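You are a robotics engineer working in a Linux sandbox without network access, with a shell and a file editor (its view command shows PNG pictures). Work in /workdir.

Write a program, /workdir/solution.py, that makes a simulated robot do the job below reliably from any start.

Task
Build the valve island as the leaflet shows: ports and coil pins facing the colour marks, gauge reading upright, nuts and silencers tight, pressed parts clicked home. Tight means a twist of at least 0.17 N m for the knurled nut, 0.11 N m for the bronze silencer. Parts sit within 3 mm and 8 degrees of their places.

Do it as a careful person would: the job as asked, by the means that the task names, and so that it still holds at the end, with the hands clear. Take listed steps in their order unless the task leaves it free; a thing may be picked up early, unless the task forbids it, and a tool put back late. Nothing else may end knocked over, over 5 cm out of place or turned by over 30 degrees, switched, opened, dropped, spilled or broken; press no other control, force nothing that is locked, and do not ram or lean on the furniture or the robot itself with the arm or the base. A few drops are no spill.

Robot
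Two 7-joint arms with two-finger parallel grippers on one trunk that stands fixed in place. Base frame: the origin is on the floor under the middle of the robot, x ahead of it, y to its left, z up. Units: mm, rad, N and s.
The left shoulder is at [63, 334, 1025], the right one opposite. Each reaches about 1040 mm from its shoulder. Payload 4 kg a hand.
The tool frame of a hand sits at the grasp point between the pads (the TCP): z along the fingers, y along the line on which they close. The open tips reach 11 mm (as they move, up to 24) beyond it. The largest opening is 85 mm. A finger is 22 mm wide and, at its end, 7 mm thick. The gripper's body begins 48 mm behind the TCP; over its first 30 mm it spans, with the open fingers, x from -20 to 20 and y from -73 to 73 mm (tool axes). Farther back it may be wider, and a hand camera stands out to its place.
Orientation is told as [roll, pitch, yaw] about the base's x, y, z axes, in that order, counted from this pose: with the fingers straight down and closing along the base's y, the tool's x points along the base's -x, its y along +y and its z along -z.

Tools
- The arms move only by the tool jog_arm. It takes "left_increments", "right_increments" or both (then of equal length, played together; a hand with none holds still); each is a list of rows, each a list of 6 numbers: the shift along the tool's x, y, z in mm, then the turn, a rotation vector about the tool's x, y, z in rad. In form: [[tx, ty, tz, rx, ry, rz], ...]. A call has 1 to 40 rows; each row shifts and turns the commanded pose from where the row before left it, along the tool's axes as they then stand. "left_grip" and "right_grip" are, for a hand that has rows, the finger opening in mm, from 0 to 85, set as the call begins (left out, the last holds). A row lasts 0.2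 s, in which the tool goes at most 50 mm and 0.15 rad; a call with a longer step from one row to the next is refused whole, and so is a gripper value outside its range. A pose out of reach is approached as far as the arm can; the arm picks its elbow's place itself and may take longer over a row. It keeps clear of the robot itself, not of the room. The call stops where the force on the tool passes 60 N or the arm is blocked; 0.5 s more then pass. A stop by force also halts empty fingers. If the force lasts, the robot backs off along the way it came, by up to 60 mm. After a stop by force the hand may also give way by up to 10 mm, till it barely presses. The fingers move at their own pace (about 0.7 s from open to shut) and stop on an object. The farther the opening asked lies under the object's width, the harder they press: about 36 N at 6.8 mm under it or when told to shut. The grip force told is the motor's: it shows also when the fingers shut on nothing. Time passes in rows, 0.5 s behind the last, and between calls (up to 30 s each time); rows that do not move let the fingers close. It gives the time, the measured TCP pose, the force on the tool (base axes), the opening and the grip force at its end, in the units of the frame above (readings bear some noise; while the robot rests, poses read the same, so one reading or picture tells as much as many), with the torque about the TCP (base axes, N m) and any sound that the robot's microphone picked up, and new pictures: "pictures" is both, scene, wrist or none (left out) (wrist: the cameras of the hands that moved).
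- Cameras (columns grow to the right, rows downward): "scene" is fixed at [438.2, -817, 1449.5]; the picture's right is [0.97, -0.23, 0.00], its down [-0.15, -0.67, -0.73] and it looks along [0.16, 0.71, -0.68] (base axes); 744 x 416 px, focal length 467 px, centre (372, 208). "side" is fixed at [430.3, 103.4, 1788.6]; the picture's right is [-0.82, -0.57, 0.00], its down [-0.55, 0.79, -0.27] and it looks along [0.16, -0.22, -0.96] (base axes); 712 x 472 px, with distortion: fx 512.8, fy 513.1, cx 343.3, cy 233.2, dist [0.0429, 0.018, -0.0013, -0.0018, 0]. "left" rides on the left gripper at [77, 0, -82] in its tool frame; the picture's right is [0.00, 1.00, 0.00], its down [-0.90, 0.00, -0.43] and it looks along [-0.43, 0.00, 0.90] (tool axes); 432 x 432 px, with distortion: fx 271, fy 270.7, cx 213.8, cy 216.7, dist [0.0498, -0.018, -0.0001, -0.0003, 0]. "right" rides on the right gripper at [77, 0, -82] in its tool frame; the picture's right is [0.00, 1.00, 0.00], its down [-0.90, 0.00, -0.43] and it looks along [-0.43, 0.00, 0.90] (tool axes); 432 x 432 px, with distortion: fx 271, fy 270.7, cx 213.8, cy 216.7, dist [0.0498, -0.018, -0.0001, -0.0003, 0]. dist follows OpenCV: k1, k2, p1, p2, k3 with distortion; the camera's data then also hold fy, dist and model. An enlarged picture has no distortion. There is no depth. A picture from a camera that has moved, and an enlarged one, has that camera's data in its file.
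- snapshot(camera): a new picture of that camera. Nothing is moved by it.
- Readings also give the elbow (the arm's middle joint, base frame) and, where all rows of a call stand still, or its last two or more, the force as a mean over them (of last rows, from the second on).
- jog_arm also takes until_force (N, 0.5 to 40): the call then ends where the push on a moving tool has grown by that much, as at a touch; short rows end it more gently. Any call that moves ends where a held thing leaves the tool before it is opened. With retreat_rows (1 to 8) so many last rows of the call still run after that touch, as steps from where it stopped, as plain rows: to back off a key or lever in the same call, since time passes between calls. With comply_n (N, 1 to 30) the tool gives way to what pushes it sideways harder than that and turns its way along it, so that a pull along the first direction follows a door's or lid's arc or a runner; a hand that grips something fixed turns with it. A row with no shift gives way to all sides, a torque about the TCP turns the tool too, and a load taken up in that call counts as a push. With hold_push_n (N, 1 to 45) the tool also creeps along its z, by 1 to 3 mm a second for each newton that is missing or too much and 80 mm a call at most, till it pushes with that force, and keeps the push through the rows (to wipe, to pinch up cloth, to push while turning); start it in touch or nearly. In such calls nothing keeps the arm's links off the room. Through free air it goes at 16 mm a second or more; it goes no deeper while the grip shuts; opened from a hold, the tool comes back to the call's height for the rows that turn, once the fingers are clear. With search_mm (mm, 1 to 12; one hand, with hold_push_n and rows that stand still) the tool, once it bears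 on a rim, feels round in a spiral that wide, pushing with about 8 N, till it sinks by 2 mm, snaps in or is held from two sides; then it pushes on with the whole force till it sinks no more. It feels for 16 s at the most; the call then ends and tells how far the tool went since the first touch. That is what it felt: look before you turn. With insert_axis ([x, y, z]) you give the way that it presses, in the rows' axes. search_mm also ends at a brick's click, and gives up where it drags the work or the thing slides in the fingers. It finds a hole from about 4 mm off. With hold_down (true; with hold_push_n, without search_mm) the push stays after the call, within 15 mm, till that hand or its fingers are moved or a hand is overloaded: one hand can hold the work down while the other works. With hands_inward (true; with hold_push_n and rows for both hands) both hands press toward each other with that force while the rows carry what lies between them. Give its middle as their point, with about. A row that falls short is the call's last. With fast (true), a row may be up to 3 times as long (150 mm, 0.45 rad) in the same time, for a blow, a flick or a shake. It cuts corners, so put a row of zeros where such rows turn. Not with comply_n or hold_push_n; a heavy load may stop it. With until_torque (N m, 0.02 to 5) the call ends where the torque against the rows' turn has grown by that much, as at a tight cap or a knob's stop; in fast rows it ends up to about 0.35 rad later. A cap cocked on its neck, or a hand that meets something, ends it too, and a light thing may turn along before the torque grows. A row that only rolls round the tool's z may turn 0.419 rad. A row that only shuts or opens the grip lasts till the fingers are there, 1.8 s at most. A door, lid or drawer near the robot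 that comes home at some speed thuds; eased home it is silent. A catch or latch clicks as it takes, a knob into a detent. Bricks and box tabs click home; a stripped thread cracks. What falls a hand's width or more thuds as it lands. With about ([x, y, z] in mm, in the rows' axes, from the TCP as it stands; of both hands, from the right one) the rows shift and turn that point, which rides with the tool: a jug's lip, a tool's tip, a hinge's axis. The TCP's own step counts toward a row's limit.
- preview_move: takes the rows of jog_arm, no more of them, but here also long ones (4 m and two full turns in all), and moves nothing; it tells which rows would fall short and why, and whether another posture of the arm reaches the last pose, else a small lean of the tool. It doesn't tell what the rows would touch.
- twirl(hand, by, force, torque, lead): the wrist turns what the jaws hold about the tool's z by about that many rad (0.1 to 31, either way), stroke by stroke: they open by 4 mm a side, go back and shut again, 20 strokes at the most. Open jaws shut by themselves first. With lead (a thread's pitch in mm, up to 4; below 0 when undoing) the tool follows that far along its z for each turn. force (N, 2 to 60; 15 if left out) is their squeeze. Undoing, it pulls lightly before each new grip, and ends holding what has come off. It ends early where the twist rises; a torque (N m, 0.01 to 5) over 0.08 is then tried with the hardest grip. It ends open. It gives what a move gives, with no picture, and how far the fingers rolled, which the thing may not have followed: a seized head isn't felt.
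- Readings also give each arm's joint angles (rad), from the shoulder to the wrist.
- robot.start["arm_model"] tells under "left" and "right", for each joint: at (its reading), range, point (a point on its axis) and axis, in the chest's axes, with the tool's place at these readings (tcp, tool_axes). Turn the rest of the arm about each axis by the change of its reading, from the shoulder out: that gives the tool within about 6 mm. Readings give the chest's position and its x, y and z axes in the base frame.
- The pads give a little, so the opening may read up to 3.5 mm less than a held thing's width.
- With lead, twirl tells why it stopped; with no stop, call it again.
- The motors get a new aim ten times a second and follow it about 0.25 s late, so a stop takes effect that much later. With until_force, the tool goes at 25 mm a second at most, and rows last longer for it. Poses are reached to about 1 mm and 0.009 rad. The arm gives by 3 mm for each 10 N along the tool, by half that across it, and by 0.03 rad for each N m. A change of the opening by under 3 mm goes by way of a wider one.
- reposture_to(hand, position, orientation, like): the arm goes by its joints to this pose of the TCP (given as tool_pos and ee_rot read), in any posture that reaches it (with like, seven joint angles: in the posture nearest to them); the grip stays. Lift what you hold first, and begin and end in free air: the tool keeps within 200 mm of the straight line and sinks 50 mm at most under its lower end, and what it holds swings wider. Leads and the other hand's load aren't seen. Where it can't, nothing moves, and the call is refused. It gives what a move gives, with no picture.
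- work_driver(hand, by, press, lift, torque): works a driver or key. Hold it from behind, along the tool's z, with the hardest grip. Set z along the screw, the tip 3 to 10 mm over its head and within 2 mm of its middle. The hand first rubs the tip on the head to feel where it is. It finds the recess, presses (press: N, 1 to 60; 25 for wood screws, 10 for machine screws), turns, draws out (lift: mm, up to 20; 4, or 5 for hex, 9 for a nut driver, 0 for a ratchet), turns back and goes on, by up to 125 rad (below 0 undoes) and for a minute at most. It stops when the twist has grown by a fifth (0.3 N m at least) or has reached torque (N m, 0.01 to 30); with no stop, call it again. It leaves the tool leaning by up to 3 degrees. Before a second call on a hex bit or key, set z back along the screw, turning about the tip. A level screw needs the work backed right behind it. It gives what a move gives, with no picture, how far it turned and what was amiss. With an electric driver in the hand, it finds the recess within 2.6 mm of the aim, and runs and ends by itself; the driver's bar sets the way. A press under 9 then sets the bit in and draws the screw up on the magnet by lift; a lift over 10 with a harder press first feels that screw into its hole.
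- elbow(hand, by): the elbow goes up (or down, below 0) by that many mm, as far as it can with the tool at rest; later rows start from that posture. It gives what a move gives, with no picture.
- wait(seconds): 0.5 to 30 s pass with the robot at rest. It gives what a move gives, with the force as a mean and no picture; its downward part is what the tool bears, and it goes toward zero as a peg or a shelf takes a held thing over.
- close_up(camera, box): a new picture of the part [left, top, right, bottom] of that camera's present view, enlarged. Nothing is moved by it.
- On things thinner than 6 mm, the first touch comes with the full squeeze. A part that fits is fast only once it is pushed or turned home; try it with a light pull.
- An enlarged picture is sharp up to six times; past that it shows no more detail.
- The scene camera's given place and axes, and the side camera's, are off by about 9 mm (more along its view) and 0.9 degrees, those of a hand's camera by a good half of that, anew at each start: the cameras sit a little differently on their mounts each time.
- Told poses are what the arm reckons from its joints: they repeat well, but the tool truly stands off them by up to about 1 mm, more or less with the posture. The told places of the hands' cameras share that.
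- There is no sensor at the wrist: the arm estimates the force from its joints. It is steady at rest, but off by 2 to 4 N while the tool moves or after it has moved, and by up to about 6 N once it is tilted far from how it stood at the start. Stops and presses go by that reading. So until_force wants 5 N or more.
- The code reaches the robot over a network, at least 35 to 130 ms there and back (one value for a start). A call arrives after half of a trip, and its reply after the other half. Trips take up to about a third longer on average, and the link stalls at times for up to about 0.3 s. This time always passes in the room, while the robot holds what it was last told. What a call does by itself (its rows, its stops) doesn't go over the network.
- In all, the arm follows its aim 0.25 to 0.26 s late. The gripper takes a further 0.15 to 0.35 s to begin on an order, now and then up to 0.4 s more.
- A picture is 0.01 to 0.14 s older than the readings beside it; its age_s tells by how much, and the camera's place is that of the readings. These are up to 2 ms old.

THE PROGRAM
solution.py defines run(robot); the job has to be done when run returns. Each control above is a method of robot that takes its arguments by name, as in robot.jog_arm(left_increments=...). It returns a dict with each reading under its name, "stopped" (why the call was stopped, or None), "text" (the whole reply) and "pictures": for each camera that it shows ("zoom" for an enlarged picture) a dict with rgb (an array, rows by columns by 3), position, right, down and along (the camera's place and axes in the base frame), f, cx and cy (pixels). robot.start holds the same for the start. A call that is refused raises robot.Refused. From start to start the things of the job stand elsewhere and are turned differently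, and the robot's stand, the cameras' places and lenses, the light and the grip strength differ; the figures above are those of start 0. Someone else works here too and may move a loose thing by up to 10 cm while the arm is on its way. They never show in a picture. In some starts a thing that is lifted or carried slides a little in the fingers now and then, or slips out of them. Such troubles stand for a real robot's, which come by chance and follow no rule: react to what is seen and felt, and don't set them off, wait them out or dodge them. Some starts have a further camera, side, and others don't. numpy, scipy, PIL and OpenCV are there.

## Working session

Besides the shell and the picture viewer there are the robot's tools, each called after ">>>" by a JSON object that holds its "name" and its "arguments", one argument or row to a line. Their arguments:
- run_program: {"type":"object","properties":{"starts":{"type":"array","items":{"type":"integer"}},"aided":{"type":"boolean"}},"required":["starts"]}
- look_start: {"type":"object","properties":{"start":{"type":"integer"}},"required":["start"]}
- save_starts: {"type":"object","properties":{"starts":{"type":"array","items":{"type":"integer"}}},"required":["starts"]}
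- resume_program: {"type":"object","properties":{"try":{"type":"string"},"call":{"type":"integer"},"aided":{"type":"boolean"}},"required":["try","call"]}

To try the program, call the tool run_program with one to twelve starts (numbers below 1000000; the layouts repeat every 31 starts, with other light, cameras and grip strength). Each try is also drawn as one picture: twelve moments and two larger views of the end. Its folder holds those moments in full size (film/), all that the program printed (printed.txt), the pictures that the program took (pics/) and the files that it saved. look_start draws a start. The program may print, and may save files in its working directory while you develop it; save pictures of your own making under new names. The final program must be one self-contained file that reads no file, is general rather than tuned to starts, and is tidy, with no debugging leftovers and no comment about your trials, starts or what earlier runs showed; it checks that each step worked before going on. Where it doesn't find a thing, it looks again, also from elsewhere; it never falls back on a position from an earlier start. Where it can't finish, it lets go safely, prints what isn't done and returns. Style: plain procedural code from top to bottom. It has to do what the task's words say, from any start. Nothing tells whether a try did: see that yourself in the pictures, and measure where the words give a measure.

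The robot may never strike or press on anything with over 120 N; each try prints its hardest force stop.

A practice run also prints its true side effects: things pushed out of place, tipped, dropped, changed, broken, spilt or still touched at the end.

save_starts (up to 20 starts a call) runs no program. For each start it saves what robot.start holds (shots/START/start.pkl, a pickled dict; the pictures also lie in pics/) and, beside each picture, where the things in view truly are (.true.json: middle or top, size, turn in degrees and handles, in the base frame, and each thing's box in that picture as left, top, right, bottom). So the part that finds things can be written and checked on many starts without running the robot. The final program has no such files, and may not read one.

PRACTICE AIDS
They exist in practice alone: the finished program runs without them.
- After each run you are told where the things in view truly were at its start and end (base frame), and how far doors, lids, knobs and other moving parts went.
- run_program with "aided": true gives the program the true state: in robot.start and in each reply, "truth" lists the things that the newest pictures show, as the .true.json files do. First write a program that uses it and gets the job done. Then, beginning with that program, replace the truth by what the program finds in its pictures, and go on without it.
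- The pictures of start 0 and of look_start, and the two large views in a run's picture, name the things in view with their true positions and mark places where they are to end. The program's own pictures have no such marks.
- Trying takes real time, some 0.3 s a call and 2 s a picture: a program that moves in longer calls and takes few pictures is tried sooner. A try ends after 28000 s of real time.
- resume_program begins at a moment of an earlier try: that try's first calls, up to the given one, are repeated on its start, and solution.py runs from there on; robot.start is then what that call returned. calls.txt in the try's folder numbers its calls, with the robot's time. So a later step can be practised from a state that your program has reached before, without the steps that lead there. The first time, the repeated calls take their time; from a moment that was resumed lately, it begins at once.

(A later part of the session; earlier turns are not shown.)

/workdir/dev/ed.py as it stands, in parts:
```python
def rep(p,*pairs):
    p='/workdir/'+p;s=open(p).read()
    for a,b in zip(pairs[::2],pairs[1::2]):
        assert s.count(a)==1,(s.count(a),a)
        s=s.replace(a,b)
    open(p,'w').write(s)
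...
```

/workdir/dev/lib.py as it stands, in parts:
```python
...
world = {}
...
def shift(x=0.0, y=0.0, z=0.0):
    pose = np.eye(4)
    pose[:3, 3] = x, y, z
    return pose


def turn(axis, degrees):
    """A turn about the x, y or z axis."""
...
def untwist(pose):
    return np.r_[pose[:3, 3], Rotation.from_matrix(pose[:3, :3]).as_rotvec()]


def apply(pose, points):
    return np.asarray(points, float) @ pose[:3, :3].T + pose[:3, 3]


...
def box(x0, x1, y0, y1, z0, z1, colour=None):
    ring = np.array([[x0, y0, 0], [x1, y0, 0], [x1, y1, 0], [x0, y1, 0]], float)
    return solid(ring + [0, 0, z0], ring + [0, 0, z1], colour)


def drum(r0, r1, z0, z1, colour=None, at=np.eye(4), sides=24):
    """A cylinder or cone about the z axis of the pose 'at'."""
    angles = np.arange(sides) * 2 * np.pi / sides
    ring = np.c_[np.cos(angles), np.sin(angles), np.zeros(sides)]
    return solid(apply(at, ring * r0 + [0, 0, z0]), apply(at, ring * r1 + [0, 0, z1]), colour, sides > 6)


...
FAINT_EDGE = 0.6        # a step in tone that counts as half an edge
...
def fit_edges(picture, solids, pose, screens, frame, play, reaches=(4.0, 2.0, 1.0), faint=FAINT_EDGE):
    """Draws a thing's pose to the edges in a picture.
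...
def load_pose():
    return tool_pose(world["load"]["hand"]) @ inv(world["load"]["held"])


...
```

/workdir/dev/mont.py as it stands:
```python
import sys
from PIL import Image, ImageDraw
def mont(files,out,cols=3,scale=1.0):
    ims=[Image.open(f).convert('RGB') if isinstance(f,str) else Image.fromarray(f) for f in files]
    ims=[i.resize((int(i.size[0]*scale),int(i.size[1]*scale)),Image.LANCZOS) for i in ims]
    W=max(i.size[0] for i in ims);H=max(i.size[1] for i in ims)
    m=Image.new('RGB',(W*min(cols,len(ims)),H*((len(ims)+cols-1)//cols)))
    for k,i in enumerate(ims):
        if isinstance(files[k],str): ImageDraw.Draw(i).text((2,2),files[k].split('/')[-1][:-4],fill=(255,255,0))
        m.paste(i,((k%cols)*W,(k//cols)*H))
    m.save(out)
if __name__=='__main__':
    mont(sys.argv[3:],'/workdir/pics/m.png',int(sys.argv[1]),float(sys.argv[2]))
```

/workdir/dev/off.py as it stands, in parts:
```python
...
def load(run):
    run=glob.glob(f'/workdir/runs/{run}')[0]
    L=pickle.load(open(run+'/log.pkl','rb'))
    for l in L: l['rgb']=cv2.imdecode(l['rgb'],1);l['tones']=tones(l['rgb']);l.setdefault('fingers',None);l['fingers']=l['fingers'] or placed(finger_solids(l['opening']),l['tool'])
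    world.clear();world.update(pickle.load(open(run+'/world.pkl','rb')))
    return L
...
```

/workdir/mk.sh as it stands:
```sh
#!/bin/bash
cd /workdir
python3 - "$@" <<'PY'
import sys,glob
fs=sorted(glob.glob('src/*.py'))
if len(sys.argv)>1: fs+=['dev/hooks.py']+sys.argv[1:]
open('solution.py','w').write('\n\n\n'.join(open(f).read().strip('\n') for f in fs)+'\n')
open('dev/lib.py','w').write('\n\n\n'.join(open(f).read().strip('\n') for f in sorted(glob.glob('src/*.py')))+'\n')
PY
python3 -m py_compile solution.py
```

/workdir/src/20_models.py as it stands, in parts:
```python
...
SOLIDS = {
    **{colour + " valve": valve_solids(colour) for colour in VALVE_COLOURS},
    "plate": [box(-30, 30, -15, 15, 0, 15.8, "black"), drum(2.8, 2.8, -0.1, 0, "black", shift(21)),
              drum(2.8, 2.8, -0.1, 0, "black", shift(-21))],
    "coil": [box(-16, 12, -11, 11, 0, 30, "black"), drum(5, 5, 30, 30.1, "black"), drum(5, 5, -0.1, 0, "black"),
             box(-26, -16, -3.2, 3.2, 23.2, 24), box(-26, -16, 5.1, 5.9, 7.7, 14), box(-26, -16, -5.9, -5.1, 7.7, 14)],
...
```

```bash
cd /workdir && cat src/80_handling.py src/90_job.py
```

```text
# ---------------------------------------------------------------- taking and carrying

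def feel_way(hand, poses, force, mm=3.0):
    """Moves slowly through the poses, till the push on the tool grows by a force."""
    return jog(hand, rows_through(hand, poses, mm) + still(1), until_force=force)


def raised(hand, mm):
    return shift(z=mm) @ tool_pose(hand)


def holds(hand, grasp):
    return abs(reading(hand, "width") - grasp["width"]) < 3.5


def let_go(hand, opening, rise):
    set_fingers(hand, opening)
    world["load"] = None
    move(hand, raised(hand, rise), within=25)


def pick_up(part, leg):
    """Takes a loose part, after a last look from just above it. Tells whether it is in the hand."""
    hand, kind = leg["hand"], part["kind"]
    above = corners_of(solids_of(part))[:, 2].max() - apply(leg["from"], [0, 0, 24])[2] + 18
    map_terrain()
    if not travel(hand, shift(z=above) @ leg["from"], leg["opening"]):
        return False
    middle = centre_of(part)
    picture = photograph(hand, middle, 55)
    spin = 0 if kind in ROUND and abs(part["pose"][2, 2]) > 0.99 else 8
    screens = picture["fingers"] + screens_near(middle, part)
    pose, edges, share = fit_edges(picture, SOLIDS[kind], part["pose"], screens, shift(*middle),
                                   [5, 5, 3 * may_stand_in_hole(kind, part["pose"]), 0, 0, spin])
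    correction = pose @ inv(part["pose"]) if share > 0.3 else np.eye(4)
    note("confirm", kind, edges, share, apply(correction, middle) - middle)
    if share > 0.3 and (edges < 0.36 or norm(apply(correction, middle) - middle) > 5):
        return False
    part["pose"], tool = correction @ part["pose"], correction @ leg["from"]
    for _ in range(2):
        feel_way(hand, [shift(z=max(tool_pose(hand)[2, 3] - tool[2, 3] - 3, 0)) @ tool, tool], 10, 5.0)
        if error_to(hand, tool)[0] < 2.5:
            set_fingers(hand, 0)
            if holds(hand, leg["grasp"]):
                forget(part)
                world["load"] = {"hand": hand, "kind": kind, "grasp": leg["grasp"], "held": leg["grasp"]["tool"]}
                return True
            break
    let_go(hand, leg["opening"], above)
    return False


def nudge(part):
    """Pushes a part that no grasp can reach toward more room."""
    for plan in plan_nudges(part)[:8]:
        hand, above = plan["hand"], shift(z=50) @ plan["from"]
        make_room_for(hand)
        if can_reach(hand, [above, plan["from"], plan["to"]]):
            note("nudge", plan["cost"], plan["push"][:2, 3], plan["from"][:3, 2])
            map_terrain()
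            if travel(hand, above, 0):
                feel_way(hand, [plan["from"], plan["to"]], 10, 5.0)
                if error_to(hand, plan["to"])[0] < 10:
                    part["pose"] = plan["push"] @ part["pose"]
                back = shift(*-4 * unit(plan["push"][:3, 3])) @ tool_pose(hand)
                move(hand, back, shift(z=50) @ back, mm=15, within=25)
            return


def load_pose():
    return tool_pose(world["load"]["hand"]) @ inv(world["load"]["held"])


def carry(pose):
    """Carries the held part to a pose. Tells whether it is there, and still in the hand."""
    load = world["load"]
    map_terrain()
    points = apply(inv(load["held"]), np.vstack([body["edges"][::4, :3] for body in SOLIDS[load["kind"]]]))
    return travel(load["hand"], pose @ load["held"], load=points) and holds(load["hand"], load["grasp"])


def sight_load(picture):
    """Finds how the part now sits between the fingers. Tells whether it was made out."""
    load = world["load"]
    kind, pose = load["kind"], load_pose()
    frame = pose @ load["grasp"]["axes"]
    frame[:3, 3] = apply(picture["tool"], [0, 0, 12])
    play = [3, 0.6, 1.2, 0.5, 4, 4 if load["grasp"]["width"] < 10 else 0.5]

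    def fitted(x, z, angle, reaches=(3.0, 1.5, 0.8)):
        guess = frame @ shift(x, 0, z) @ turn("y", angle) @ inv(frame) @ pose
        return fit_edges(picture, SOLIDS[kind], guess, picture["fingers"], frame, play, reaches, FAINT_EDGE / 3)[:2]

    best = fitted(0, 0, 0)
    change = untwist(inv(frame) @ best[0] @ inv(pose) @ frame)
    if best[1] < 0.55 or norm(change[:3]) > 1.5 or norm(change[3:]) > 0.05:
        slides = [(x, z, angle) for x in (-6, 0, 6) for z in (0, -4, -8) for angle in (-24, -12, 0, 12, 24)]
        slides.sort(key=lambda slide: -fitted(*slide, (3.0,))[1])
        other = max((fitted(*slide) for slide in slides[:6]), key=lambda fit: fit[1])
        best = other if other[1] > best[1] + 0.04 else best
    e=untwist(inv(frame) @ best[0] @ inv(pose) @ frame);note("in hand", kind, best[1], e[:3], np.degrees(e[3:]))
    if best[1] < 0.33:
        return False
    load["held"] = inv(read_needle(picture, best[0]) if kind == "gauge" else best[0]) @ picture["tool"]
    return True


def ease_off(hand, free_force):
    """Backs up till the tool no longer presses down."""
    push = reading(hand, "contact_force")[2] - free_force
    if push > 4:
        jog(hand, rows_through(hand, [raised(hand, 0.3 * (push - 2))], 3.0) + still(1))


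def put_down(pose, opening):
    """Stands the held part on the bench."""
    load = world["load"]
    hand, kind = load["hand"], load["kind"]
    if not carry(shift(z=25) @ pose):
        return
    sight_load(photograph(hand, apply(tool_pose(hand), [0, 0, 15]), 55))
    move(hand, shift(z=12) @ pose @ load["held"])
    free_force = reading(hand, "contact_force")[2]
    feel_way(hand, [shift(z=-2) @ pose @ load["held"]], 6, 2.0)
    ease_off(hand, free_force)
    add_part(kind, pose, False)
    let_go(hand, opening, 70)


def add_part(kind, pose, fitted):
    part = {"kind": kind, "pose": pose, "level": apply(pose, corners_of(SOLIDS[kind]))[:, 2].min(),
            "score": 1.0 if fitted else SURE_SCORE, "share": 0.7, "range": 400.0, "fitted": fitted}
    world["parts"].append(part)
    return part


# ---------------------------------------------------------------- fitting

def sight_manifold(picture, hand, place):
    """The manifold's pose as the arm reckons it in its present posture, from what shows round a place."""
    manifold = world["manifold"][hand]
    fitted = [part for part in world["parts"] if part["fitted"]]
    solids = [body for body in LANDMARKS if norm(body["corners"][0, :2] - place[:2]) < 85]
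    for part in fitted:
        if norm(np.subtract(part["place"], place)[:2]) < 85:
            solids += [moved(body, part["place"]) for body in SOLIDS[part["kind"]]]
    screens = picture["fingers"] + placed(SOLIDS[world["load"]["kind"]], load_pose())
    pose, edges, share = fit_edges(picture, solids, manifold, screens, manifold @ shift(*place),
                                   [1.5, 1.5, 0.4, 0, 0, 0.2], (2.5, 1.5, 0.8))
    note("manifold", edges, share, apply(pose, place) - apply(manifold, place))
    return pose if edges > 0.35 else manifold


def lead_in(place):
    """Sets the held part on its pins, stem or port. Gives its goal and whether it clicked, or None."""
    load = world["load"]
    hand, kind = load["hand"], load["kind"]
    rim, entered = ENTRY[kind.split()[-1]]
    goal = world["manifold"][hand] @ shift(*place)
    for _ in range(3):
        aside = apply(turn("z", heading_of(goal @ load["held"])), [-20, 0, 0])
        hover = shift(*aside[:2], rim + 18) @ goal
        map_terrain()
        points = np.vstack([hand_cloud(round(load["grasp"]["width"]))[0], apply(inv(load["held"]), corners_of(SOLIDS[kind]))])
        hover = shift(z=max(depth_in_terrain((hover @ load["held"])[None], points, 2)[0] + 5, 0)) @ hover
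        if not carry(hover):
            return None
        picture = photograph(hand, apply(tool_pose(hand), [0, 0, 25]), 68)
        if not sight_load(picture):
            return None
        goal = sight_manifold(picture, hand, place) @ shift(*place)
        above = load_pose()[2, 3] - goal[2, 3]
        if not move(hand, shift(z=above) @ goal @ load["held"], shift(z=rim + 5) @ goal @ load["held"], mm=20, within=0.7):
            return None
        load["free force"] = reading(hand, "contact_force")[2]
        note("above", untwist(inv(goal) @ load_pose()))
        heard = feel_way(hand, [raised(hand, -rim - 8)], 6)["text"]
        note("touch", untwist(inv(goal) @ load_pose()))
        if load_pose()[2, 3] - goal[2, 3] > entered and holds(hand, load["grasp"]) and "snap" not in heard:
            heard += jog(hand, still(3), hold_push_n=8, search_mm=3, insert_axis=(-tool_pose(hand)[2, :3]).tolist())["text"]
            note("search", untwist(inv(goal) @ load_pose()))
        if not holds(hand, load["grasp"]):
            return None
        if load_pose()[2, 3] - goal[2, 3] < entered or "snap" in heard:
            return goal, "snap" in heard
        if feel_way(hand, [raised(hand, 15)], 25, 5.0)["stopped"] and load_pose()[2, 3] - goal[2, 3] < rim:
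            return goal, False
    return None


def press_home(hand, goal, clicked):
    """Presses the held part till it clicks. Without a click, a light pull tells whether it is fast."""
    for force in (18, 15):
        if not clicked:
            clicked = "snap" in feel_way(hand, [raised(hand, -15)], force, 2.0)["text"]
            note("press", clicked, untwist(inv(goal) @ load_pose()))
    ease_off(hand, world["load"]["free force"])
    if clicked:
        return True
    seated = tool_pose(hand)
    feel_way(hand, [raised(hand, 8)], 8, 1.5)
    fast = tool_pose(hand)[2, 3] - seated[2, 3] < 2.5
    feel_way(hand, [seated if fast else raised(hand, 15)], 10)
    return fast


def wrench_pose(seat, thread, heading, height, x=0.0, y=0.0):
    """The tool round a screwed part, with its fingertips at one of the thread's heights."""
    tips = aimed([3 + x, y, thread[height]], 0, thread["lean"])
    return seat @ turn("z", heading) @ tips @ shift(z=-fingertip(24))


def roll_down(hand, seat, thread, heading, rounds):
    """Spins a part down its thread: each pad in turn strokes past it, as a thumb and a finger would."""
    middle = wrench_pose(seat, thread, heading, "rolling")
    move(hand, middle, mm=10)
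    lap = [wrench_pose(seat, thread, heading, "rolling", side * x, -4 * side) for side in (1, -1) for x in (-12, 12)]
    jog(hand, still(2) + rows_of([tool_pose(hand), *lap * rounds, middle]) + still(1), thread["opening"])
    set_fingers(hand, 33)


def tighten_once(hand, seat, thread, heading):
    """One stroke with the hardest grip. Gives the twists that the part stood fast against.

    Once it no longer turns along, its corners force the pads apart. The twist is then at its
    height, and is read as what the arm is relieved of on letting go.
    """
    poses = [wrench_pose(seat, thread, heading - angle, "tightening", 1) for angle in range(-STROKE, STROKE + 1, 6)]
    move(hand, poses[0], within=1.0)
    set_fingers(hand, 0)
    least, twists = reading(hand, "width"), []
    for row in rows_of(poses):
        least = min(least, reading(hand, "width"))
        if least < 15 or jog(hand, [row] + still(1))["stopped"]:
            break
        if reading(hand, "width") > least + 0.6:
            loaded = moment_about(hand, seat)
            note("climb", float(least), float(reading(hand, "width")))
            set_fingers(hand, 33)
            twists.append(loaded - moment_about(hand, seat))
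            note("twist", twists[-1])
            if twists[-1] > 1.2 * thread["twist"]:
                return twists
            set_fingers(hand, 0)
            least = reading(hand, "width")
    set_fingers(hand, 33)
    return twists


def moment_about(hand, seat):
    arm = tool_pose(hand)[:3, 3] - seat[:3, 3]
    return reading(hand, "moment")[2] + np.cross(arm / 1000, reading(hand, "contact_force"))[2]


def screw_home(hand, thread, seat):
    """Starts the held part's thread, spins it down and tightens it. Gives the twist that it stood."""
    start = tool_pose(hand)
    jog(hand, rows_of([seat @ turn("z", -angle) @ inv(seat) @ start for angle in np.linspace(0, FIRST_TURN, 7)]))
    ease_off(hand, world["load"]["free force"])
    let_go(hand, 33, 30)
    headings = np.arange(-90, 91, 10)
    sweeps = np.array([[wrench_pose(seat, thread, heading + angle, "tightening") for heading in headings]
                       for angle in (-STROKE, 0, STROKE)])
    heading = headings[sum(strain(hand, poses, 0) + np.minimum(crowding(poses, 33), 20) for poses in sweeps).argmin()]
    ready = wrench_pose(seat, thread, heading, "rolling")
    if not move(hand, shift(z=35) @ ready, ready, mm=20):
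        raise RuntimeError("the fingers could not get round a part to screw it down")
    twists, latest = [], []
    for rounds in (thread["rounds"], 4, 0, 8, 0, 16, 0):
        if rounds and not latest:
            roll_down(hand, seat, thread, heading, rounds)
        latest = tighten_once(hand, seat, thread, heading)
        twists += latest
        if max(twists, default=0) > 1.2 * thread["twist"] or len(twists) > 5:
            break
    move(hand, raised(hand, 50))
    return max(twists, default=0)


def sits_right(picture, kind, goal, own=None):
    """A part's pose near its goal, or None if it isn't there; and whether that is close enough."""
    middle = apply(goal, middle_of(kind))
    spin = 0 if kind in ROUND else 5
    pose, edges, _ = fit_edges(picture, SOLIDS[kind], goal, picture["fingers"] + screens_near(middle, own),
                               shift(*middle), [2, 2, 1, 1, 1, spin], (3.0, 2.0, 1.0))
    pose = read_needle(picture, pose) if kind == "gauge" else pose
    error = untwist(inv(goal) @ pose)
    note("sits", kind, edges, error[:3], np.degrees(error[3:]))
    return (pose, norm(error[:3]) < 3 and np.degrees(norm(error[3:])) < 6) if edges > 0.35 else (None, False)


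def fit_load(place, opening):
    """Fits the held part at its place, lets go and looks at it. Tells whether it is on the island."""
    hand, kind = world["load"]["hand"], world["load"]["kind"]
    led = lead_in(place)
    if led is None:
        return False
    goal, clicked = led
    fast = False
    if kind in THREADS:
        fast = screw_home(hand, THREADS[kind], goal) >= THREADS[kind]["twist"]
    elif kind == "coil":
        ease_off(hand, world["load"]["free force"])
        let_go(hand, opening, 50)
    else:
        fast = press_home(hand, goal, clicked)
        if not fast:
            return False
        let_go(hand, opening, 80)
    picture = look_at(hand, apply(goal, middle_of(kind)), heading_of(tool_pose(hand)), 180, 55)
    pose, right = sits_right(picture, kind, goal)
    if pose is None and not fast:
        return False
    if kind == "coil" and not right:
        add_part(kind, pose, False)
        return False
    if kind in THREADS and not fast:
        world["faults"].append(f"a {kind} did not stand the twist asked for")
    add_part(kind, world["bench"] @ shift(*place), True)["place"] = place
    return True
# ---------------------------------------------------------------- the job

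def loose(kind):
    return [part for part in parts_of(kind) if not part["fitted"]]


def choose_part(kind, goal):
    """The loose part of a kind that is easiest to bring to the goal."""
    def effort(part):
        legs = plan_legs(part, goal, thorough=False)
        return (legs[0]["cost"] if legs else 20) + 8 * part.get("misses", 0) + 10 * (part["score"] < SURE_SCORE)

    return loose(kind)[0] if len(loose(kind)) == 1 else min(loose(kind), key=effort)


def fetch(part, goal, direct=True):
    """Looks closely at a loose part and picks it up. Gives the plan that it followed, or None."""
    kind, spot, misses = part["kind"], centre_of(part), part.get("misses", 0)
    legs = plan_legs(part, goal, thorough=False)
    hand = legs[0]["hand"] if legs else HANDS[int(spot[1] < 0)]
    heading = heading_of(legs[0]["from"]) if legs else bearing(hand, spot)
    take_stock(look_at(hand, spot, heading + (0, 40, -40)[misses % 3], own=part))
    part = min(loose(kind), key=lambda part: norm(centre_of(part) - spot), default=None)
    if part is None or norm(centre_of(part) - spot) > 40:
        return None
    part["misses"] = misses + 1
    legs = plan_legs(part, goal, direct=direct)
    skipped = 2 * max(misses - 1, 0)
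    for leg in (legs[skipped:] + legs[:skipped])[:15]:
        hand = leg["hand"]
        make_room_for(hand)
        if can_reach(hand, [shift(z=70) @ leg["from"], leg["from"], shift(z=70) @ leg["from"],
                            shift(z=60) @ leg["to"], leg["to"]]):
            note("leg", kind, leg, part)
            return leg if pick_up(part, leg) else None
    nudge(part)
    return None


def clear_hand():
    """Stands a part that is still held on the bench; looks for one that has slipped out."""
    load = world["load"]
    hand, kind = load["hand"], load["kind"]
    if reading(hand, "width") > 4:
        map_terrain()
        spot = min(free_spots(), key=lambda spot: norm(spot - tool_pose(hand)[:2, 3]))
        load["grasp"] = {**load["grasp"], "width": float(reading(hand, "width"))}
        put_down(settled(kind, shift(*spot - load_pose()[:2, 3]) @ load_pose(), BENCH_HEIGHT), load["grasp"]["width"] + 14)
    if world["load"] and reading(hand, "width") > 4:
        raise RuntimeError(f"the {kind} could not be carried on")
    if world["load"]:
        world["load"] = None
        below = np.r_[apply(tool_pose(hand), [0, 0, 15])[:2], BENCH_HEIGHT + 15]
        move(hand, raised(hand, max(900 - tool_pose(hand)[2, 3], 0)), within=25)
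        take_stock(look_at(hand, below, bearing(hand, below), 280))


def gets_hemmed_in(part):
    """Whether the parts that are fitted before it would leave the hand much less room to take it."""
    if abs(apply(inv(world["bench"]), centre_of(part))[0]) > 130:
        return False
    last = max(index for index, (kind, _) in enumerate(STEPS) if kind == part["kind"])
    costs = []
    for steps in (STEPS[:last], []):
        map_terrain(parts=[{"kind": kind, "pose": world["bench"] @ shift(*place)} for kind, place in steps])
        costs.append(stances(part["kind"], part["pose"])["cost"].min())
        if costs[0] < 7:
            return False
    return costs[0] > costs[1] + 3


def bring_forward():
    """Stands such parts in the open as the growing island would put out of reach."""
    for _ in range(6):
        part = next(filter(gets_hemmed_in, world["parts"]), None)
        if part is None:
            break
        leg = fetch(part, world["bench"] @ shift(*dict(STEPS)[part["kind"]]), direct=False)
        if leg:
            put_down(leg["to"] @ inv(leg["grasp"]["tool"]), leg["release"])
        if world["load"]:
            clear_hand()
    map_terrain()


def do_step(kind, place):
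    """Brings one part to its place and fits it, trying anew after any mishap."""
    goal, searches = world["bench"] @ shift(*place), 0
    for _ in range(12):
        while not loose(kind):
            if searches == 3:
                raise RuntimeError(f"no loose {kind} was found")
            searches += 1
            search_bench(kind)
        leg = fetch(choose_part(kind, goal), goal)
        if leg is None:
            continue
        if not leg["last"]:
            put_down(leg["to"] @ inv(leg["grasp"]["tool"]), leg["release"])
        elif fit_load(place, leg["release"]):
            return
        if world["load"]:
            clear_hand()
    raise RuntimeError(f"the {kind} could not be fitted")


def inspect():
    """Looks the finished island over once more, and notes the parts that are not at their places."""
    for hand, y in (("left", 81), ("left", -27), ("right", -170)):
        manifold = world["manifold"][hand]
        picture = look_at(hand, apply(manifold, [0, y, 30]), 0, 200, 100)
        for part in world["parts"]:
            if part["fitted"] and abs(part["place"][1] - y) < 65:
                if not sits_right(picture, part["kind"], manifold @ shift(*part["place"]), part)[1]:
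                    world["faults"].append(f"a {part['kind']} was not seen to sit right")


def withdraw():
    """Stands on the bench whatever is still held, and takes both hands clear."""
    for action in [clear_hand] * bool(world["load"]) + [lambda: park("left"), lambda: park("right")]:
        try:
            action()
        except (RuntimeError, world["robot"].Refused) as trouble:
            print(f"While withdrawing: {trouble}.")


def run(robot):
    world.clear()
    world.update({"robot": robot, "reading": robot.start, "lens": robot.start["pictures"], "manifold": {},
                  "mount error": {hand: np.eye(4) for hand in HANDS}, "parts": [], "load": None, "searches": 0,
                  "faults": []})
    steps = list(STEPS)
    try:
        get_bearings()
        bring_forward()
        while steps:
            do_step(*steps[0])
            steps.pop(0)
        inspect()
    except (RuntimeError, robot.Refused) as trouble:
        world["faults"] += [str(trouble)] + [f"a {kind} is not fitted" for kind, _ in steps]
    withdraw()
    print("Not done: " + "; ".join(world["faults"]) + "." if world["faults"] else "The valve island is built.")
```

```bash
cd /workdir && cat dev/tload.py dev/off.py dev/hooks.py dev/ed.py dev/pv.py; cat dev/st.sh dev/lg.sh; ls runs | tail -20
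```

```text
"""in-hand fits on all logged pictures"""
import sys;sys.path.insert(0,'/workdir/dev')
from off import *
out=[]
lib.note=lambda *a: out.append(a)
ims=[];rows={}
for run in sys.argv[1:]:
    L=load(run)
    for i,p in enumerate(L):
        if p['tag'] not in('lead_in','put_down'): continue
        world.update(pickle.loads(p['state']));lib.tool_pose=lambda h:p['tool'];ld=world['load']
        sight_load(p);_,k,sc,d,a=out[-1]
        rows.setdefault(k.split()[-1],[]).append(sc)
        if norm(d)>2 or norm(a)>3:
            print(run,i,k,ld['grasp']['width'],round(sc,2),d,round(a[1],1))
            im=draw(p,[(SOLIDS[k],p['tool']@inv(ld['held']))],1.3)[95:465,95:465].copy();cv2.putText(im,run[9:]+':'+str(i),(3,14),0,.45,(255,255,0));ims.append(im)
for k,v in rows.items(): print(k,len(v),np.percentile(v,[0,10,50,100]))
if ims: mont(ims[:12],'/workdir/pics/m.png',4)
import sys,pickle,glob,json,time;sys.path.insert(0,'/workdir/dev')
from lib import *
import lib
from mont import mont
np.set_printoptions(suppress=True,precision=2,linewidth=200)
def load(run):
    run=glob.glob(f'/workdir/runs/{run}')[0]
    L=pickle.load(open(run+'/log.pkl','rb'))
    for l in L: l['rgb']=cv2.imdecode(l['rgb'],1);l['tones']=tones(l['rgb']);l.setdefault('fingers',None);l['fingers']=l['fingers'] or placed(finger_solids(l['opening']),l['tool'])
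    world.clear();world.update(pickle.load(open(run+'/world.pkl','rb')))
    return L
def truth(s):
    th={}
    for f in glob.glob(f'/workdir/shots/{s}/pics/*.true.json'):
        for t in json.load(open(f))['things']: th[(t['name'],tuple(t['centre']))]=t
    return list(th.values())
def tri(*o):
    A=np.zeros((3,3));b=np.zeros(3)
    for p,u,v in o:
        C=p['camera'];d=unit(C[:3,:3]@np.r_[(np.array([u,v])-p['centre'])/p['f'],1]);M=np.eye(3)-np.outer(d,d);A+=M;b+=M@C[:3,3]
    return np.linalg.solve(A,b)

def draw(p,items,scale=1,im=None):
    im=cv2.resize(p['rgb'],None,fx=scale,fy=scale,interpolation=cv2.INTER_CUBIC)
    for sol,P in items:
        for u,v in (project(p,outline(p,sol,P,[])[0])+.5)*scale-.5: cv2.circle(im,(int(round(u*8)),int(round(v*8))),3,(255,0,255),-1,cv2.LINE_AA,3)
    return im
NAMES={'solenoid coil':'coil','knurled nut':'nut','blanking plate':'plate','bronze silencer':'silencer','air coupling':'coupling'}
def tpose(t):
    k=NAMES.get(t['name'],t['name'])
    return k,shift(t['centre'][0],t['centre'][1],t['foot_top_z'][0])@turn('z',t['yaw']+90)@shift(4 if 'valve' in k else 7 if k=='coil' else 0)
import pickle, time, sys, traceback, os
LOG=[];_f=open('log.txt','w');SNAP={}
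def log(*a):
    print(*a,file=_f);_f.flush()
np.set_printoptions(suppress=True,precision=2,linewidth=200)
_command=command;_N=[0];TRUTH=[None];_T0=time.time();EV=[]
def command(name,**k):
    t=time.time();_N[0]+=1;r=_command(name,**k)
    if r.get('truth'): TRUTH[0]=r['truth']
    h=k.get('hand') or ('left' if 'left_increments' in k else 'right')
    ex=[l[:160] for l in r['text'].split('\n') if not l.startswith(('left_','right_','chest','clock')) and 'joints allow' not in l]
    op={a.replace('_increments',''):(len(b) if 'incr' in a else np.round(b,1).tolist()) for a,b in k.items() if a not in('camera','box','hand')}
    fr=[f.name for f in traceback.extract_stack()[-7:-1] if f.name not in ('jog','run','<module>','do_step','main','photograph')][-3:]
    if 'left_tool_pos' in r:
        log(f'  #{_N[0]}','/'.join(fr),op,'t',r['clock'],r[h+'_tool_pos'],hl(tool_pose(h)),'F',r[h+'_contact_force'],'M',r[h+'_moment'][2],'w',r[h+'_width'],r[h+'_finger_force'],'q',np.round(r[h+'_joint angles'],1),'el',round(r[h+'_elbow'][2]),'STOP' if r['stopped'] else '',ex or '')
        if r['stopped'] and 'until_force' not in k and 'search_mm' not in k: EV.append(f"#{_N[0]} {r['stopped'][:50]}")
    else: log(f'  #{_N[0]}','/'.join(fr),name,f'pic{len(LOG)}' if name=='close_up' else ex[:2])
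    return r
def hl(T): h=heading_of(T);return f"{h:.0f}/{np.degrees(np.arcsin((turn('z',-h)@T)[0,2])):.0f}"
def note(*a):
    if a[0]=='leg':
        l,p=a[2:];a=('LEG',a[1],l['hand'],f"c{l['cost']:.1f} w{l['grasp']['width']:.0f} o{l['opening']:.0f}/{l['release']:.0f} {hl(l['from'])}>{hl(l['to'])}",'' if l['last'] else 'STAGE',p['pose'][:3,3],f"tilt{tilt_of(p['pose']):.0f} score{p['score']:.2f}")
        NL[0]+=1
    log('>>',*[round(float(x),2) if isinstance(x,float) else x for x in a])
NL=[0]
_photo=photograph
def state(): return pickle.dumps({k:v for k,v in world.items() if k not in('robot','lens','reading','terrain','fixed heights')})
def photograph(hand,point=None,radius=0.0):
    p=_photo(hand,point,radius)
    q=dict(p,hand=hand,call=_N[0],tag=traceback.extract_stack()[-2].name,truth=TRUTH[0],opening=float(reading(hand,'width')),state=state());q.pop('tones');q.pop('fingers');q['rgb']=cv2.imencode('.png',q['rgb'])[1]
    LOG.append(q);return p
def dump():
    pickle.dump(LOG,open('log.pkl','wb'));pickle.dump(SNAP,open('snap.pkl','wb'))
    open('world.pkl','wb').write(state())
_do_step=do_step
def do_step(kind,place):
    i=STEPS.index((kind,place));SNAP[i]=(_N[0],state(),{h:{k:(np.zeros((432,1)) if k=='rgb' else world['lens'][h][k]) for k in('rgb','f','cx','cy')} for h in HANDS})
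    log(f'== STEP {i} {kind} call {_N[0]} t {world["reading"]["clock"]} real {time.time()-_T0:.0f} parts {len(world["parts"])}')
    if i==STOP_AT[0]: raise RuntimeError('dev stop')
    n=NL[0];_do_step(kind,place)
    if NL[0]-n>1: EV.append(f'{i}{kind}x{NL[0]-n}')
STOP_AT=[99]
_run=run
def run(robot):
    try: _run(robot)
    finally: dump();print(f't {world["reading"]["clock"]:.0f} real {time.time()-_T0:.0f} cpu {time.process_time():.0f}',EV)
def rep(p,*pairs):
    p='/workdir/'+p;s=open(p).read()
    for a,b in zip(pairs[::2],pairs[1::2]):
        assert s.count(a)==1,(s.count(a),a)
        s=s.replace(a,b)
    open(p,'w').write(s)
def func(p,name,new):
    import re
    p='/workdir/'+p;s=open(p).read()
    m=re.search(r'^def '+name+r'\(.*?(?=\n\n\n|\Z)',s,re.S|re.M);assert m,name
    s=s[:m.start()]+new.strip('\n')+s[m.end():]
    open(p,'w').write(re.sub(r'\n{4,}','\n\n\n',s).strip('\n')+'\n')
"""pv.py size run:i,j,k ... : montage of logged pictures"""
import sys;sys.path.insert(0,'/workdir/dev')
from off import *
n=int(sys.argv[1]);ims=[]
for a in sys.argv[2:]:
    run,ix=a.split(':');L=pickle.load(open(f'/workdir/runs/{run}/log.pkl','rb'))
    for i in ix.split(','):
        im=cv2.resize(cv2.imdecode(L[int(i)]['rgb'],1),(n,n),interpolation=cv2.INTER_AREA)
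        cv2.putText(im,run[4:]+':'+i,(3,14),0,.45,(255,255,0));ims.append(im)
mont(ims,'/workdir/pics/m.png',min(len(ims),1500//n))
#!/bin/bash
# st.sh run step [width]: notes and stops of one step
awk -v s="$2" '/^== STEP/{p=($3==s)} p' runs/$1/log.txt | grep -E "^(>>|==)|STOP|close_up" | grep -vE "^>> (above|manifold)" | sed -E 's/ q \[[^]]*\]//; s/\{[^}]*\}//; s/ el [0-9]+//; s/\[.stopped in row ([0-9]+) \([a-z ]*\): (.{22}).*/r\1 \2/; s/ close_up//' | tr -s ' ' | awk '/ pic[0-9]+$/{printf "%s:%s ",$1,$NF;next}{print}' | cut -c1-${3:-150}
#!/bin/bash
# lg.sh run from to
awk -v a=$2 -v b=$3 '/^  #/{n=substr($1,2)+0} n>=a&&n<=b' runs/$1/log.txt | sed -E 's/ q \[[^]]*\]//; s/[{}]//g; s/'"'"'//g; s/, /,/g' | tr -s ' ' | cut -c1-${4:-230}
006_start0
007_start0
007_start14
007_start15
007_start4
007_start5
007_start8
008_start9
009_start9
010_start9
011_start9
012_start1
012_start3
012_start9
013_start15
013_start2
013_start3
013_start5
013_start8
013_start9
```

```bash
cd /workdir && ./mk.sh dev/none.py && cat > /tmp/p.py <<'E'
import sys;sys.path.insert(0,'/workdir/dev')
from off import *
ims=[]
for run in ['013_start9','013_start15','013_start2','013_start3','013_start5','013_start8']:
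    L=load(run)
    for i,p in enumerate(L):
        if p['tag'] not in('lead_in','put_down'): continue
        st=pickle.loads(p['state'])
        if st['load']['kind']=='plate':
            print(run,i,st['load']['grasp']['width'],p['rgb'].shape)
            im=np.clip((p['rgb']/255.)**0.55*255,0,255).astype(np.uint8)
            ims.append(cv2.resize(im[70:370,66:366],(450,450),interpolation=cv2.INTER_CUBIC))
mont(ims[:6],'/workdir/pics/m.png',3)
E
python3 /tmp/p.py
```

```text
013_start9 39 60 (432, 432, 3)
013_start9 40 60.0 (432, 432, 3)
013_start9 43 30 (432, 432, 3)
013_start15 39 60 (432, 432, 3)
013_start15 40 60 (432, 432, 3)
013_start15 41 60 (432, 432, 3)
013_start15 42 59.9 (432, 432, 3)
013_start15 45 30 (432, 432, 3)
013_start2 39 60 (432, 432, 3)
013_start3 51 60 (432, 432, 3)
013_start5 39 30 (432, 432, 3)
013_start8 39 30 (432, 432, 3)
```

View /workdir/pics/m.png

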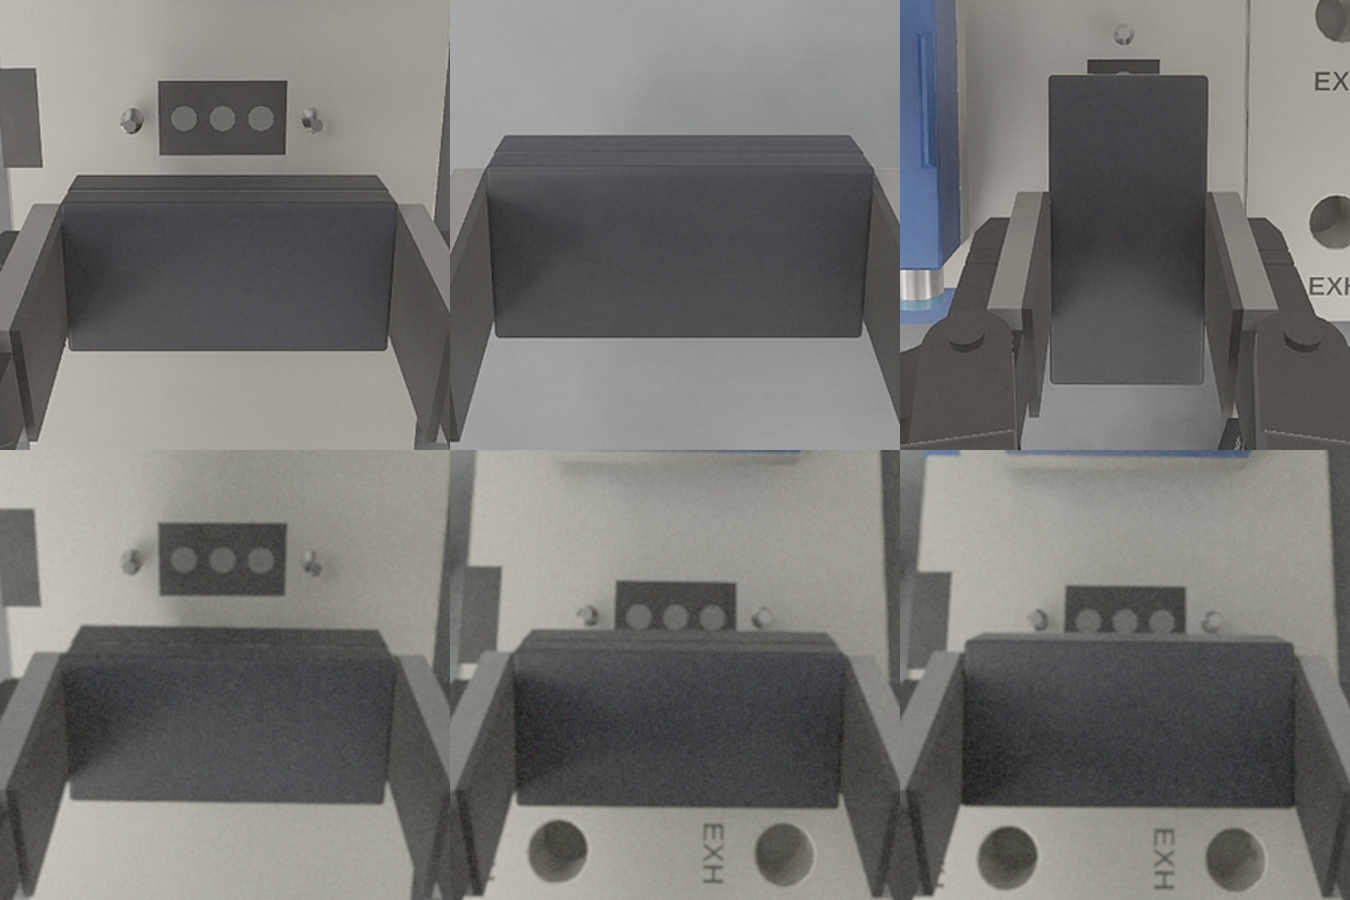

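```bash
cd /workdir && cat > /tmp/e.py <<'E'
import sys;sys.path.insert(0,'/workdir/dev')
from ed import *
rep('src/20_models.py','''    "plate": [box(-30, 30, -15, 15, 0, 15.8, "black"), drum(2.8, 2.8, -0.1, 0, "black", shift(21)),
              drum(2.8, 2.8, -0.1, 0, "black", shift(-21))],''','''    "plate": [box(-29.7, 29.7, -14.7, 14.7, 0.3, 15.8, "black"), box(-30, 30, -15, 15, 0, 9.5, "black"),
              drum(2.8, 2.8, -0.1, 0, "black", shift(21)), drum(2.8, 2.8, -0.1, 0, "black", shift(-21))],''')
E
python3 /tmp/e.py && ./mk.sh dev/none.py && cat > /tmp/p.py <<'E'
import sys;sys.path.insert(0,'/workdir/dev')
from off import *
import itertools
for run in ['013_start9','013_start15','013_start2','013_start3','013_start5','013_start8','012_start1']:
    L=load(run)
    for i,p in enumerate(L):
        if p['tag'] not in('lead_in','put_down'): continue
        world.update(pickle.loads(p['state']));lib.tool_pose=lambda h:p['tool'];load_=world['load'];kind=load_['kind']
        if 'axes' not in load_['grasp']: continue
        pose=load_pose();frame=pose@load_['grasp']['axes'];frame[:3,3]=apply(p['tool'],[0,0,12])
        def fitted(x,z,angle,play,reaches=(3.,1.5,.8)):
            guess = frame @ shift(x, 0, z) @ turn("y", angle) @ inv(frame) @ pose
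            return fit_edges(p, SOLIDS[kind], guess, p["fingers"], frame, play, reaches, FAINT_EDGE / 3)[:2]
        sp=4 if load_["grasp"]["width"] < 10 else 0.5
        A=fitted(0,0,0,[3,.6,.5,.3,.5,sp])
        play=[3,.6,1.2,.5,4,sp]
        B=fitted(0,0,0,play)
        sl=[(x, z, angle) for x in (-6, 0, 6) for z in (0, -4, -8) for angle in (-24, -12, 0, 12, 24)]
        sl.sort(key=lambda s:-fitted(*s,play,(3.,))[1])
        C=max((fitted(*s,play) for s in sl[:6]),key=lambda f:f[1])
        def d(F):
            e=untwist(inv(frame)@F[0]@inv(pose)@frame);return f"{F[1]:.2f} x{e[0]:+.1f} z{e[2]:+.1f} a{np.degrees(e[4]):+.0f}"
        if C[1]>A[1]+0.025 or kind=='plate': print(run[9:],i,kind,round(load_['grasp']['width']),'|',d(A),'|',d(B),'|',d(C))
E
time python3 /tmp/p.py
```

```text
9 23 red valve 30 | 0.67 x-0.8 z-0.5 a-0 | 0.72 x-1.0 z-1.0 a-1 | 0.72 x-1.0 z-1.0 a-1
9 27 yellow valve 30 | 0.58 x+0.8 z-0.0 a-0 | 0.60 x+0.9 z-1.1 a-1 | 0.62 x+0.4 z-2.1 a+0
9 39 plate 60 | 0.85 x+0.5 z-0.4 a+0 | 0.91 x+0.3 z-1.0 a+2 | 0.96 x-0.9 z-3.8 a+24
9 40 plate 60 | 0.56 x-0.4 z+0.4 a+0 | 0.76 x-0.2 z+1.9 a+1 | 0.89 x-0.8 z-5.0 a+7
9 43 plate 30 | 0.89 x-0.0 z+0.0 a+0 | 0.91 x+0.0 z+0.1 a+0 | 0.91 x+0.0 z+0.1 a+0
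9 51 coil 22 | 0.75 x-0.1 z+0.2 a+0 | 0.82 x+0.1 z+0.6 a+1 | 0.82 x+0.1 z+0.6 a+1
9 59 coil 22 | 0.73 x+0.3 z+0.3 a+0 | 0.79 x+0.6 z+0.9 a+1 | 0.79 x+0.6 z+0.9 a+1
9 63 nut 24 | 0.64 x-0.0 z-0.1 a-0 | 0.68 x-0.2 z-0.4 a-2 | 0.71 x-4.3 z-7.5 a-1
9 67 nut 24 | 0.61 x+0.3 z-0.1 a-0 | 0.66 x-0.1 z-0.8 a-1 | 0.71 x-4.0 z-7.5 a-1
15 31 green valve 9 | 0.68 x-0.7 z+0.1 a-0 | 0.68 x-0.6 z+0.5 a-0 | 0.74 x-0.8 z-3.7 a+1
15 39 plate 60 | 0.60 x-0.5 z-0.6 a+0 | 0.71 x-1.1 z-1.8 a+1 | 0.71 x-1.1 z-1.8 a+1
15 40 plate 60 | 0.68 x-0.1 z-0.3 a+0 | 0.69 x-0.1 z-1.0 a+0 | 0.73 x-1.1 z-2.6 a-10
15 41 plate 60 | 0.76 x+0.1 z+0.4 a-0 | 0.81 x+0.1 z+0.7 a-0 | 0.81 x+0.1 z+0.7 a-0
15 42 plate 60 | 0.70 x-0.1 z+0.5 a-0 | 0.49 x-0.6 z-0.8 a+1 | 0.75 x-0.2 z-1.6 a-6
15 45 plate 30 | 0.82 x-0.8 z-0.4 a+0 | 0.85 x-0.8 z-0.8 a+1 | 0.85 x-0.8 z-0.8 a+1
15 49 coil 22 | 0.81 x+0.4 z-0.1 a+0 | 0.83 x+0.3 z-0.2 a+1 | 0.83 x+0.3 z-0.2 a+1
15 53 coil 22 | 0.71 x+0.8 z-0.1 a+0 | 0.79 x+0.4 z-0.6 a+1 | 0.79 x+0.4 z-0.6 a+1
15 61 coil 22 | 0.74 x-0.1 z+0.3 a+0 | 0.77 x-0.0 z+0.7 a+1 | 0.77 x-0.0 z+0.7 a+1
15 64 coil 22 | 0.44 x-0.6 z+0.1 a-0 | 0.55 x-0.3 z-0.2 a-3 | 0.60 x-0.1 z-4.9 a+1
15 84 nut 24 | 0.72 x-0.3 z-0.1 a+0 | 0.75 x-0.1 z-0.3 a+2 | 0.75 x-0.1 z-0.3 a+2
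2 31 green valve 9 | 0.65 x+0.3 z-0.0 a+0 | 0.69 x+0.6 z+0.6 a+1 | 0.70 x+0.6 z-4.0 a+2
2 39 plate 60 | 0.75 x+0.2 z-0.3 a+0 | 0.75 x+0.3 z-1.4 a+10 | 0.94 x-0.6 z-3.1 a+25
2 43 coil 22 | 0.73 x+0.5 z+0.3 a+0 | 0.79 x+0.8 z+0.7 a+1 | 0.79 x+0.8 z+0.7 a+1
2 47 coil 22 | 0.77 x+0.2 z+0.2 a+0 | 0.81 x+0.4 z+0.6 a+1 | 0.81 x+0.4 z+0.6 a+1
2 51 coil 22 | 0.73 x-0.3 z+0.1 a+0 | 0.77 x-0.2 z+0.3 a+1 | 0.77 x-0.2 z+0.3 a+1
2 55 coil 22 | 0.73 x+1.1 z+0.2 a+0 | 0.76 x+1.2 z+0.4 a+1 | 0.76 x+1.2 z+0.4 a+1
2 63 nut 24 | 0.77 x-0.6 z-0.1 a+0 | 0.81 x-0.4 z-0.2 a+2 | 0.81 x-0.4 z-0.2 a+2
3 35 red valve 9 | 0.66 x+0.3 z+0.0 a+0 | 0.67 x+1.0 z+0.9 a+1 | 0.70 x-1.1 z-7.5 a+1
3 39 yellow valve 9 | 0.67 x+0.4 z+0.1 a-0 | 0.71 x+0.3 z+0.4 a-0 | 0.72 x+0.0 z-3.6 a-1
3 43 green valve 9 | 0.68 x+1.1 z+0.4 a+0 | 0.74 x+1.6 z+1.6 a+1 | 0.74 x+1.6 z+1.6 a+1
3 51 plate 60 | 0.73 x-0.4 z-0.3 a+0 | 0.73 x-0.8 z-1.8 a+5 | 0.96 x-0.9 z-2.8 a+23
3 55 coil 22 | 0.63 x-0.6 z+0.1 a+0 | 0.71 x-0.3 z+1.5 a+1 | 0.71 x-0.3 z+1.5 a+1
3 59 coil 22 | 0.60 x-0.1 z+0.4 a+0 | 0.68 x+0.3 z+1.6 a+0 | 0.68 x+0.3 z+1.6 a+0
3 67 coil 22 | 0.67 x+0.9 z+0.4 a+0 | 0.74 x+1.1 z+1.1 a+0 | 0.74 x+1.1 z+1.1 a+0
3 91 silencer 19 | 0.58 x+1.1 z-0.2 a+0 | 0.67 x+0.6 z-0.6 a+3 | 0.67 x+0.6 z-0.6 a+3
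5 39 plate 30 | 0.82 x+1.0 z+0.1 a+0 | 0.76 x+1.1 z-0.1 a+1 | 0.81 x+1.0 z+0.4 a-1
5 43 coil 22 | 0.68 x+0.1 z+0.3 a+0 | 0.72 x+0.3 z+0.8 a+1 | 0.72 x+0.3 z+0.8 a+1
5 47 coil 22 | 0.75 x-0.3 z+0.2 a+0 | 0.80 x-0.1 z+0.5 a+1 | 0.80 x-0.1 z+0.5 a+1
5 51 coil 22 | 0.68 x+0.0 z+0.4 a+0 | 0.72 x+0.2 z+1.1 a+1 | 0.72 x+0.2 z+1.1 a+1
5 61 coil 22 | 0.68 x-0.4 z+0.3 a+0 | 0.75 x-0.2 z+1.0 a+1 | 0.76 x-0.2 z+1.1 a+1
5 81 silencer 19 | 0.59 x-0.3 z-0.1 a+0 | 0.63 x-0.3 z-0.0 a+1 | 0.70 x-3.8 z-8.6 a-5
5 85 silencer 18 | 0.57 x+0.5 z-0.1 a+0 | 0.63 x+0.7 z-0.3 a+1 | 0.76 x-3.7 z-8.7 a-3
8 27 yellow valve 30 | 0.60 x-0.1 z+0.1 a+1 | 0.58 x-0.4 z+0.6 a+1 | 0.63 x-1.1 z-1.2 a+3
8 39 plate 30 | 0.85 x+1.1 z-0.1 a+0 | 0.85 x+1.1 z-0.3 a+0 | 0.85 x+1.1 z-0.3 a+0
8 43 coil 22 | 0.69 x-0.1 z-0.1 a+0 | 0.73 x+0.2 z+1.4 a+1 | 0.73 x+0.2 z+1.4 a+1
8 47 coil 22 | 0.29 x-1.6 z+0.0 a-0 | 0.30 x-1.3 z+0.2 a-1 | 0.60 x+2.8 z-9.1 a-27
8 48 coil 22 | 0.54 x-0.1 z-0.2 a-0 | 0.56 x-0.8 z-0.8 a+0 | 0.81 x-7.8 z-7.4 a+3
8 51 coil 22 | 0.57 x+0.3 z+0.1 a+0 | 0.58 x-0.3 z-0.1 a+3 | 0.74 x-1.4 z+0.6 a+10
8 59 coil 22 | 0.70 x+0.8 z+0.1 a+0 | 0.75 x+1.0 z+1.0 a+1 | 0.75 x+1.0 z+1.0 a+1
8 82 silencer 19 | 0.68 x-0.2 z-0.1 a+0 | 0.78 x-0.4 z+0.1 a+2 | 0.78 x-0.4 z+0.1 a+2
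8 96 silencer 19 | 0.48 x+0.9 z-0.1 a+0 | 0.57 x+0.6 z-1.2 a-3 | 0.67 x-1.3 z-4.1 a-0
8 99 silencer 19 | 0.65 x+0.0 z-0.1 a-0 | 0.64 x+0.1 z-0.2 a-1 | 0.73 x+5.4 z-4.7 a-19
8 103 silencer 19 | 0.52 x+1.4 z-0.1 a+0 | 0.56 x+1.1 z-1.0 a-0 | 0.68 x-0.5 z-4.2 a-2
8 111 coupling 22 | 0.71 x+1.8 z-0.3 a+0 | 0.74 x+1.9 z-1.1 a+2 | 0.74 x+1.9 z-1.1 a+2
1 23 red valve 30 | 0.56 x+0.0 z-0.2 a+1 | 0.58 x-0.1 z-0.2 a+1 | 0.61 x-0.0 z-1.5 a+0
1 31 green valve 9 | 0.71 x+0.6 z+0.2 a+0 | 0.75 x+0.8 z+0.9 a+1 | 0.75 x+0.8 z+0.9 a+1
1 39 plate 30 | 0.83 x+1.0 z-0.1 a+0 | 0.83 x+1.0 z-0.4 a+1 | 0.83 x+1.0 z-0.4 a+1
1 43 coil 22 | 0.67 x+0.2 z+0.4 a+0 | 0.74 x+0.4 z+1.0 a+1 | 0.74 x+0.4 z+1.0 a+1
1 47 coil 22 | 0.72 x+0.0 z+0.3 a+0 | 0.76 x+0.2 z+0.8 a+1 | 0.76 x+0.2 z+0.8 a+1
1 51 coil 22 | 0.69 x+0.0 z+0.4 a+0 | 0.78 x+0.3 z+1.2 a+1 | 0.78 x+0.3 z+1.2 a+1
1 58 coil 22 | 0.66 x+0.1 z+0.4 a+0 | 0.74 x+0.3 z+1.2 a+1 | 0.74 x+0.3 z+1.2 a+1
1 65 nut 24 | 0.74 x-0.1 z-0.1 a+0 | 0.78 x+0.0 z-0.3 a+2 | 0.78 x+0.0 z-0.3 a+2
1 73 nut 24 | 0.60 x+0.2 z-0.1 a+0 | 0.66 x+0.4 z-0.3 a+2 | 0.72 x-0.1 z-3.8 a+1
1 81 silencer 19 | 0.70 x-0.1 z-0.0 a+0 | 0.75 x-0.4 z+0.1 a+2 | 0.75 x-0.4 z+0.1 a+2
1 85 silencer 19 | 0.63 x+0.2 z-0.0 a+0 | 0.66 x-0.1 z-0.3 a+2 | 0.74 x-3.8 z-8.6 a-4
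1 89 gauge 40 | 0.64 x+1.7 z-0.5 a+0 | 0.70 x+1.5 z-1.5 a+1 | 0.87 x+0.9 z-5.1 a+1
real	1m0.131s
user	0m59.696s
sys	0m0.608s
```

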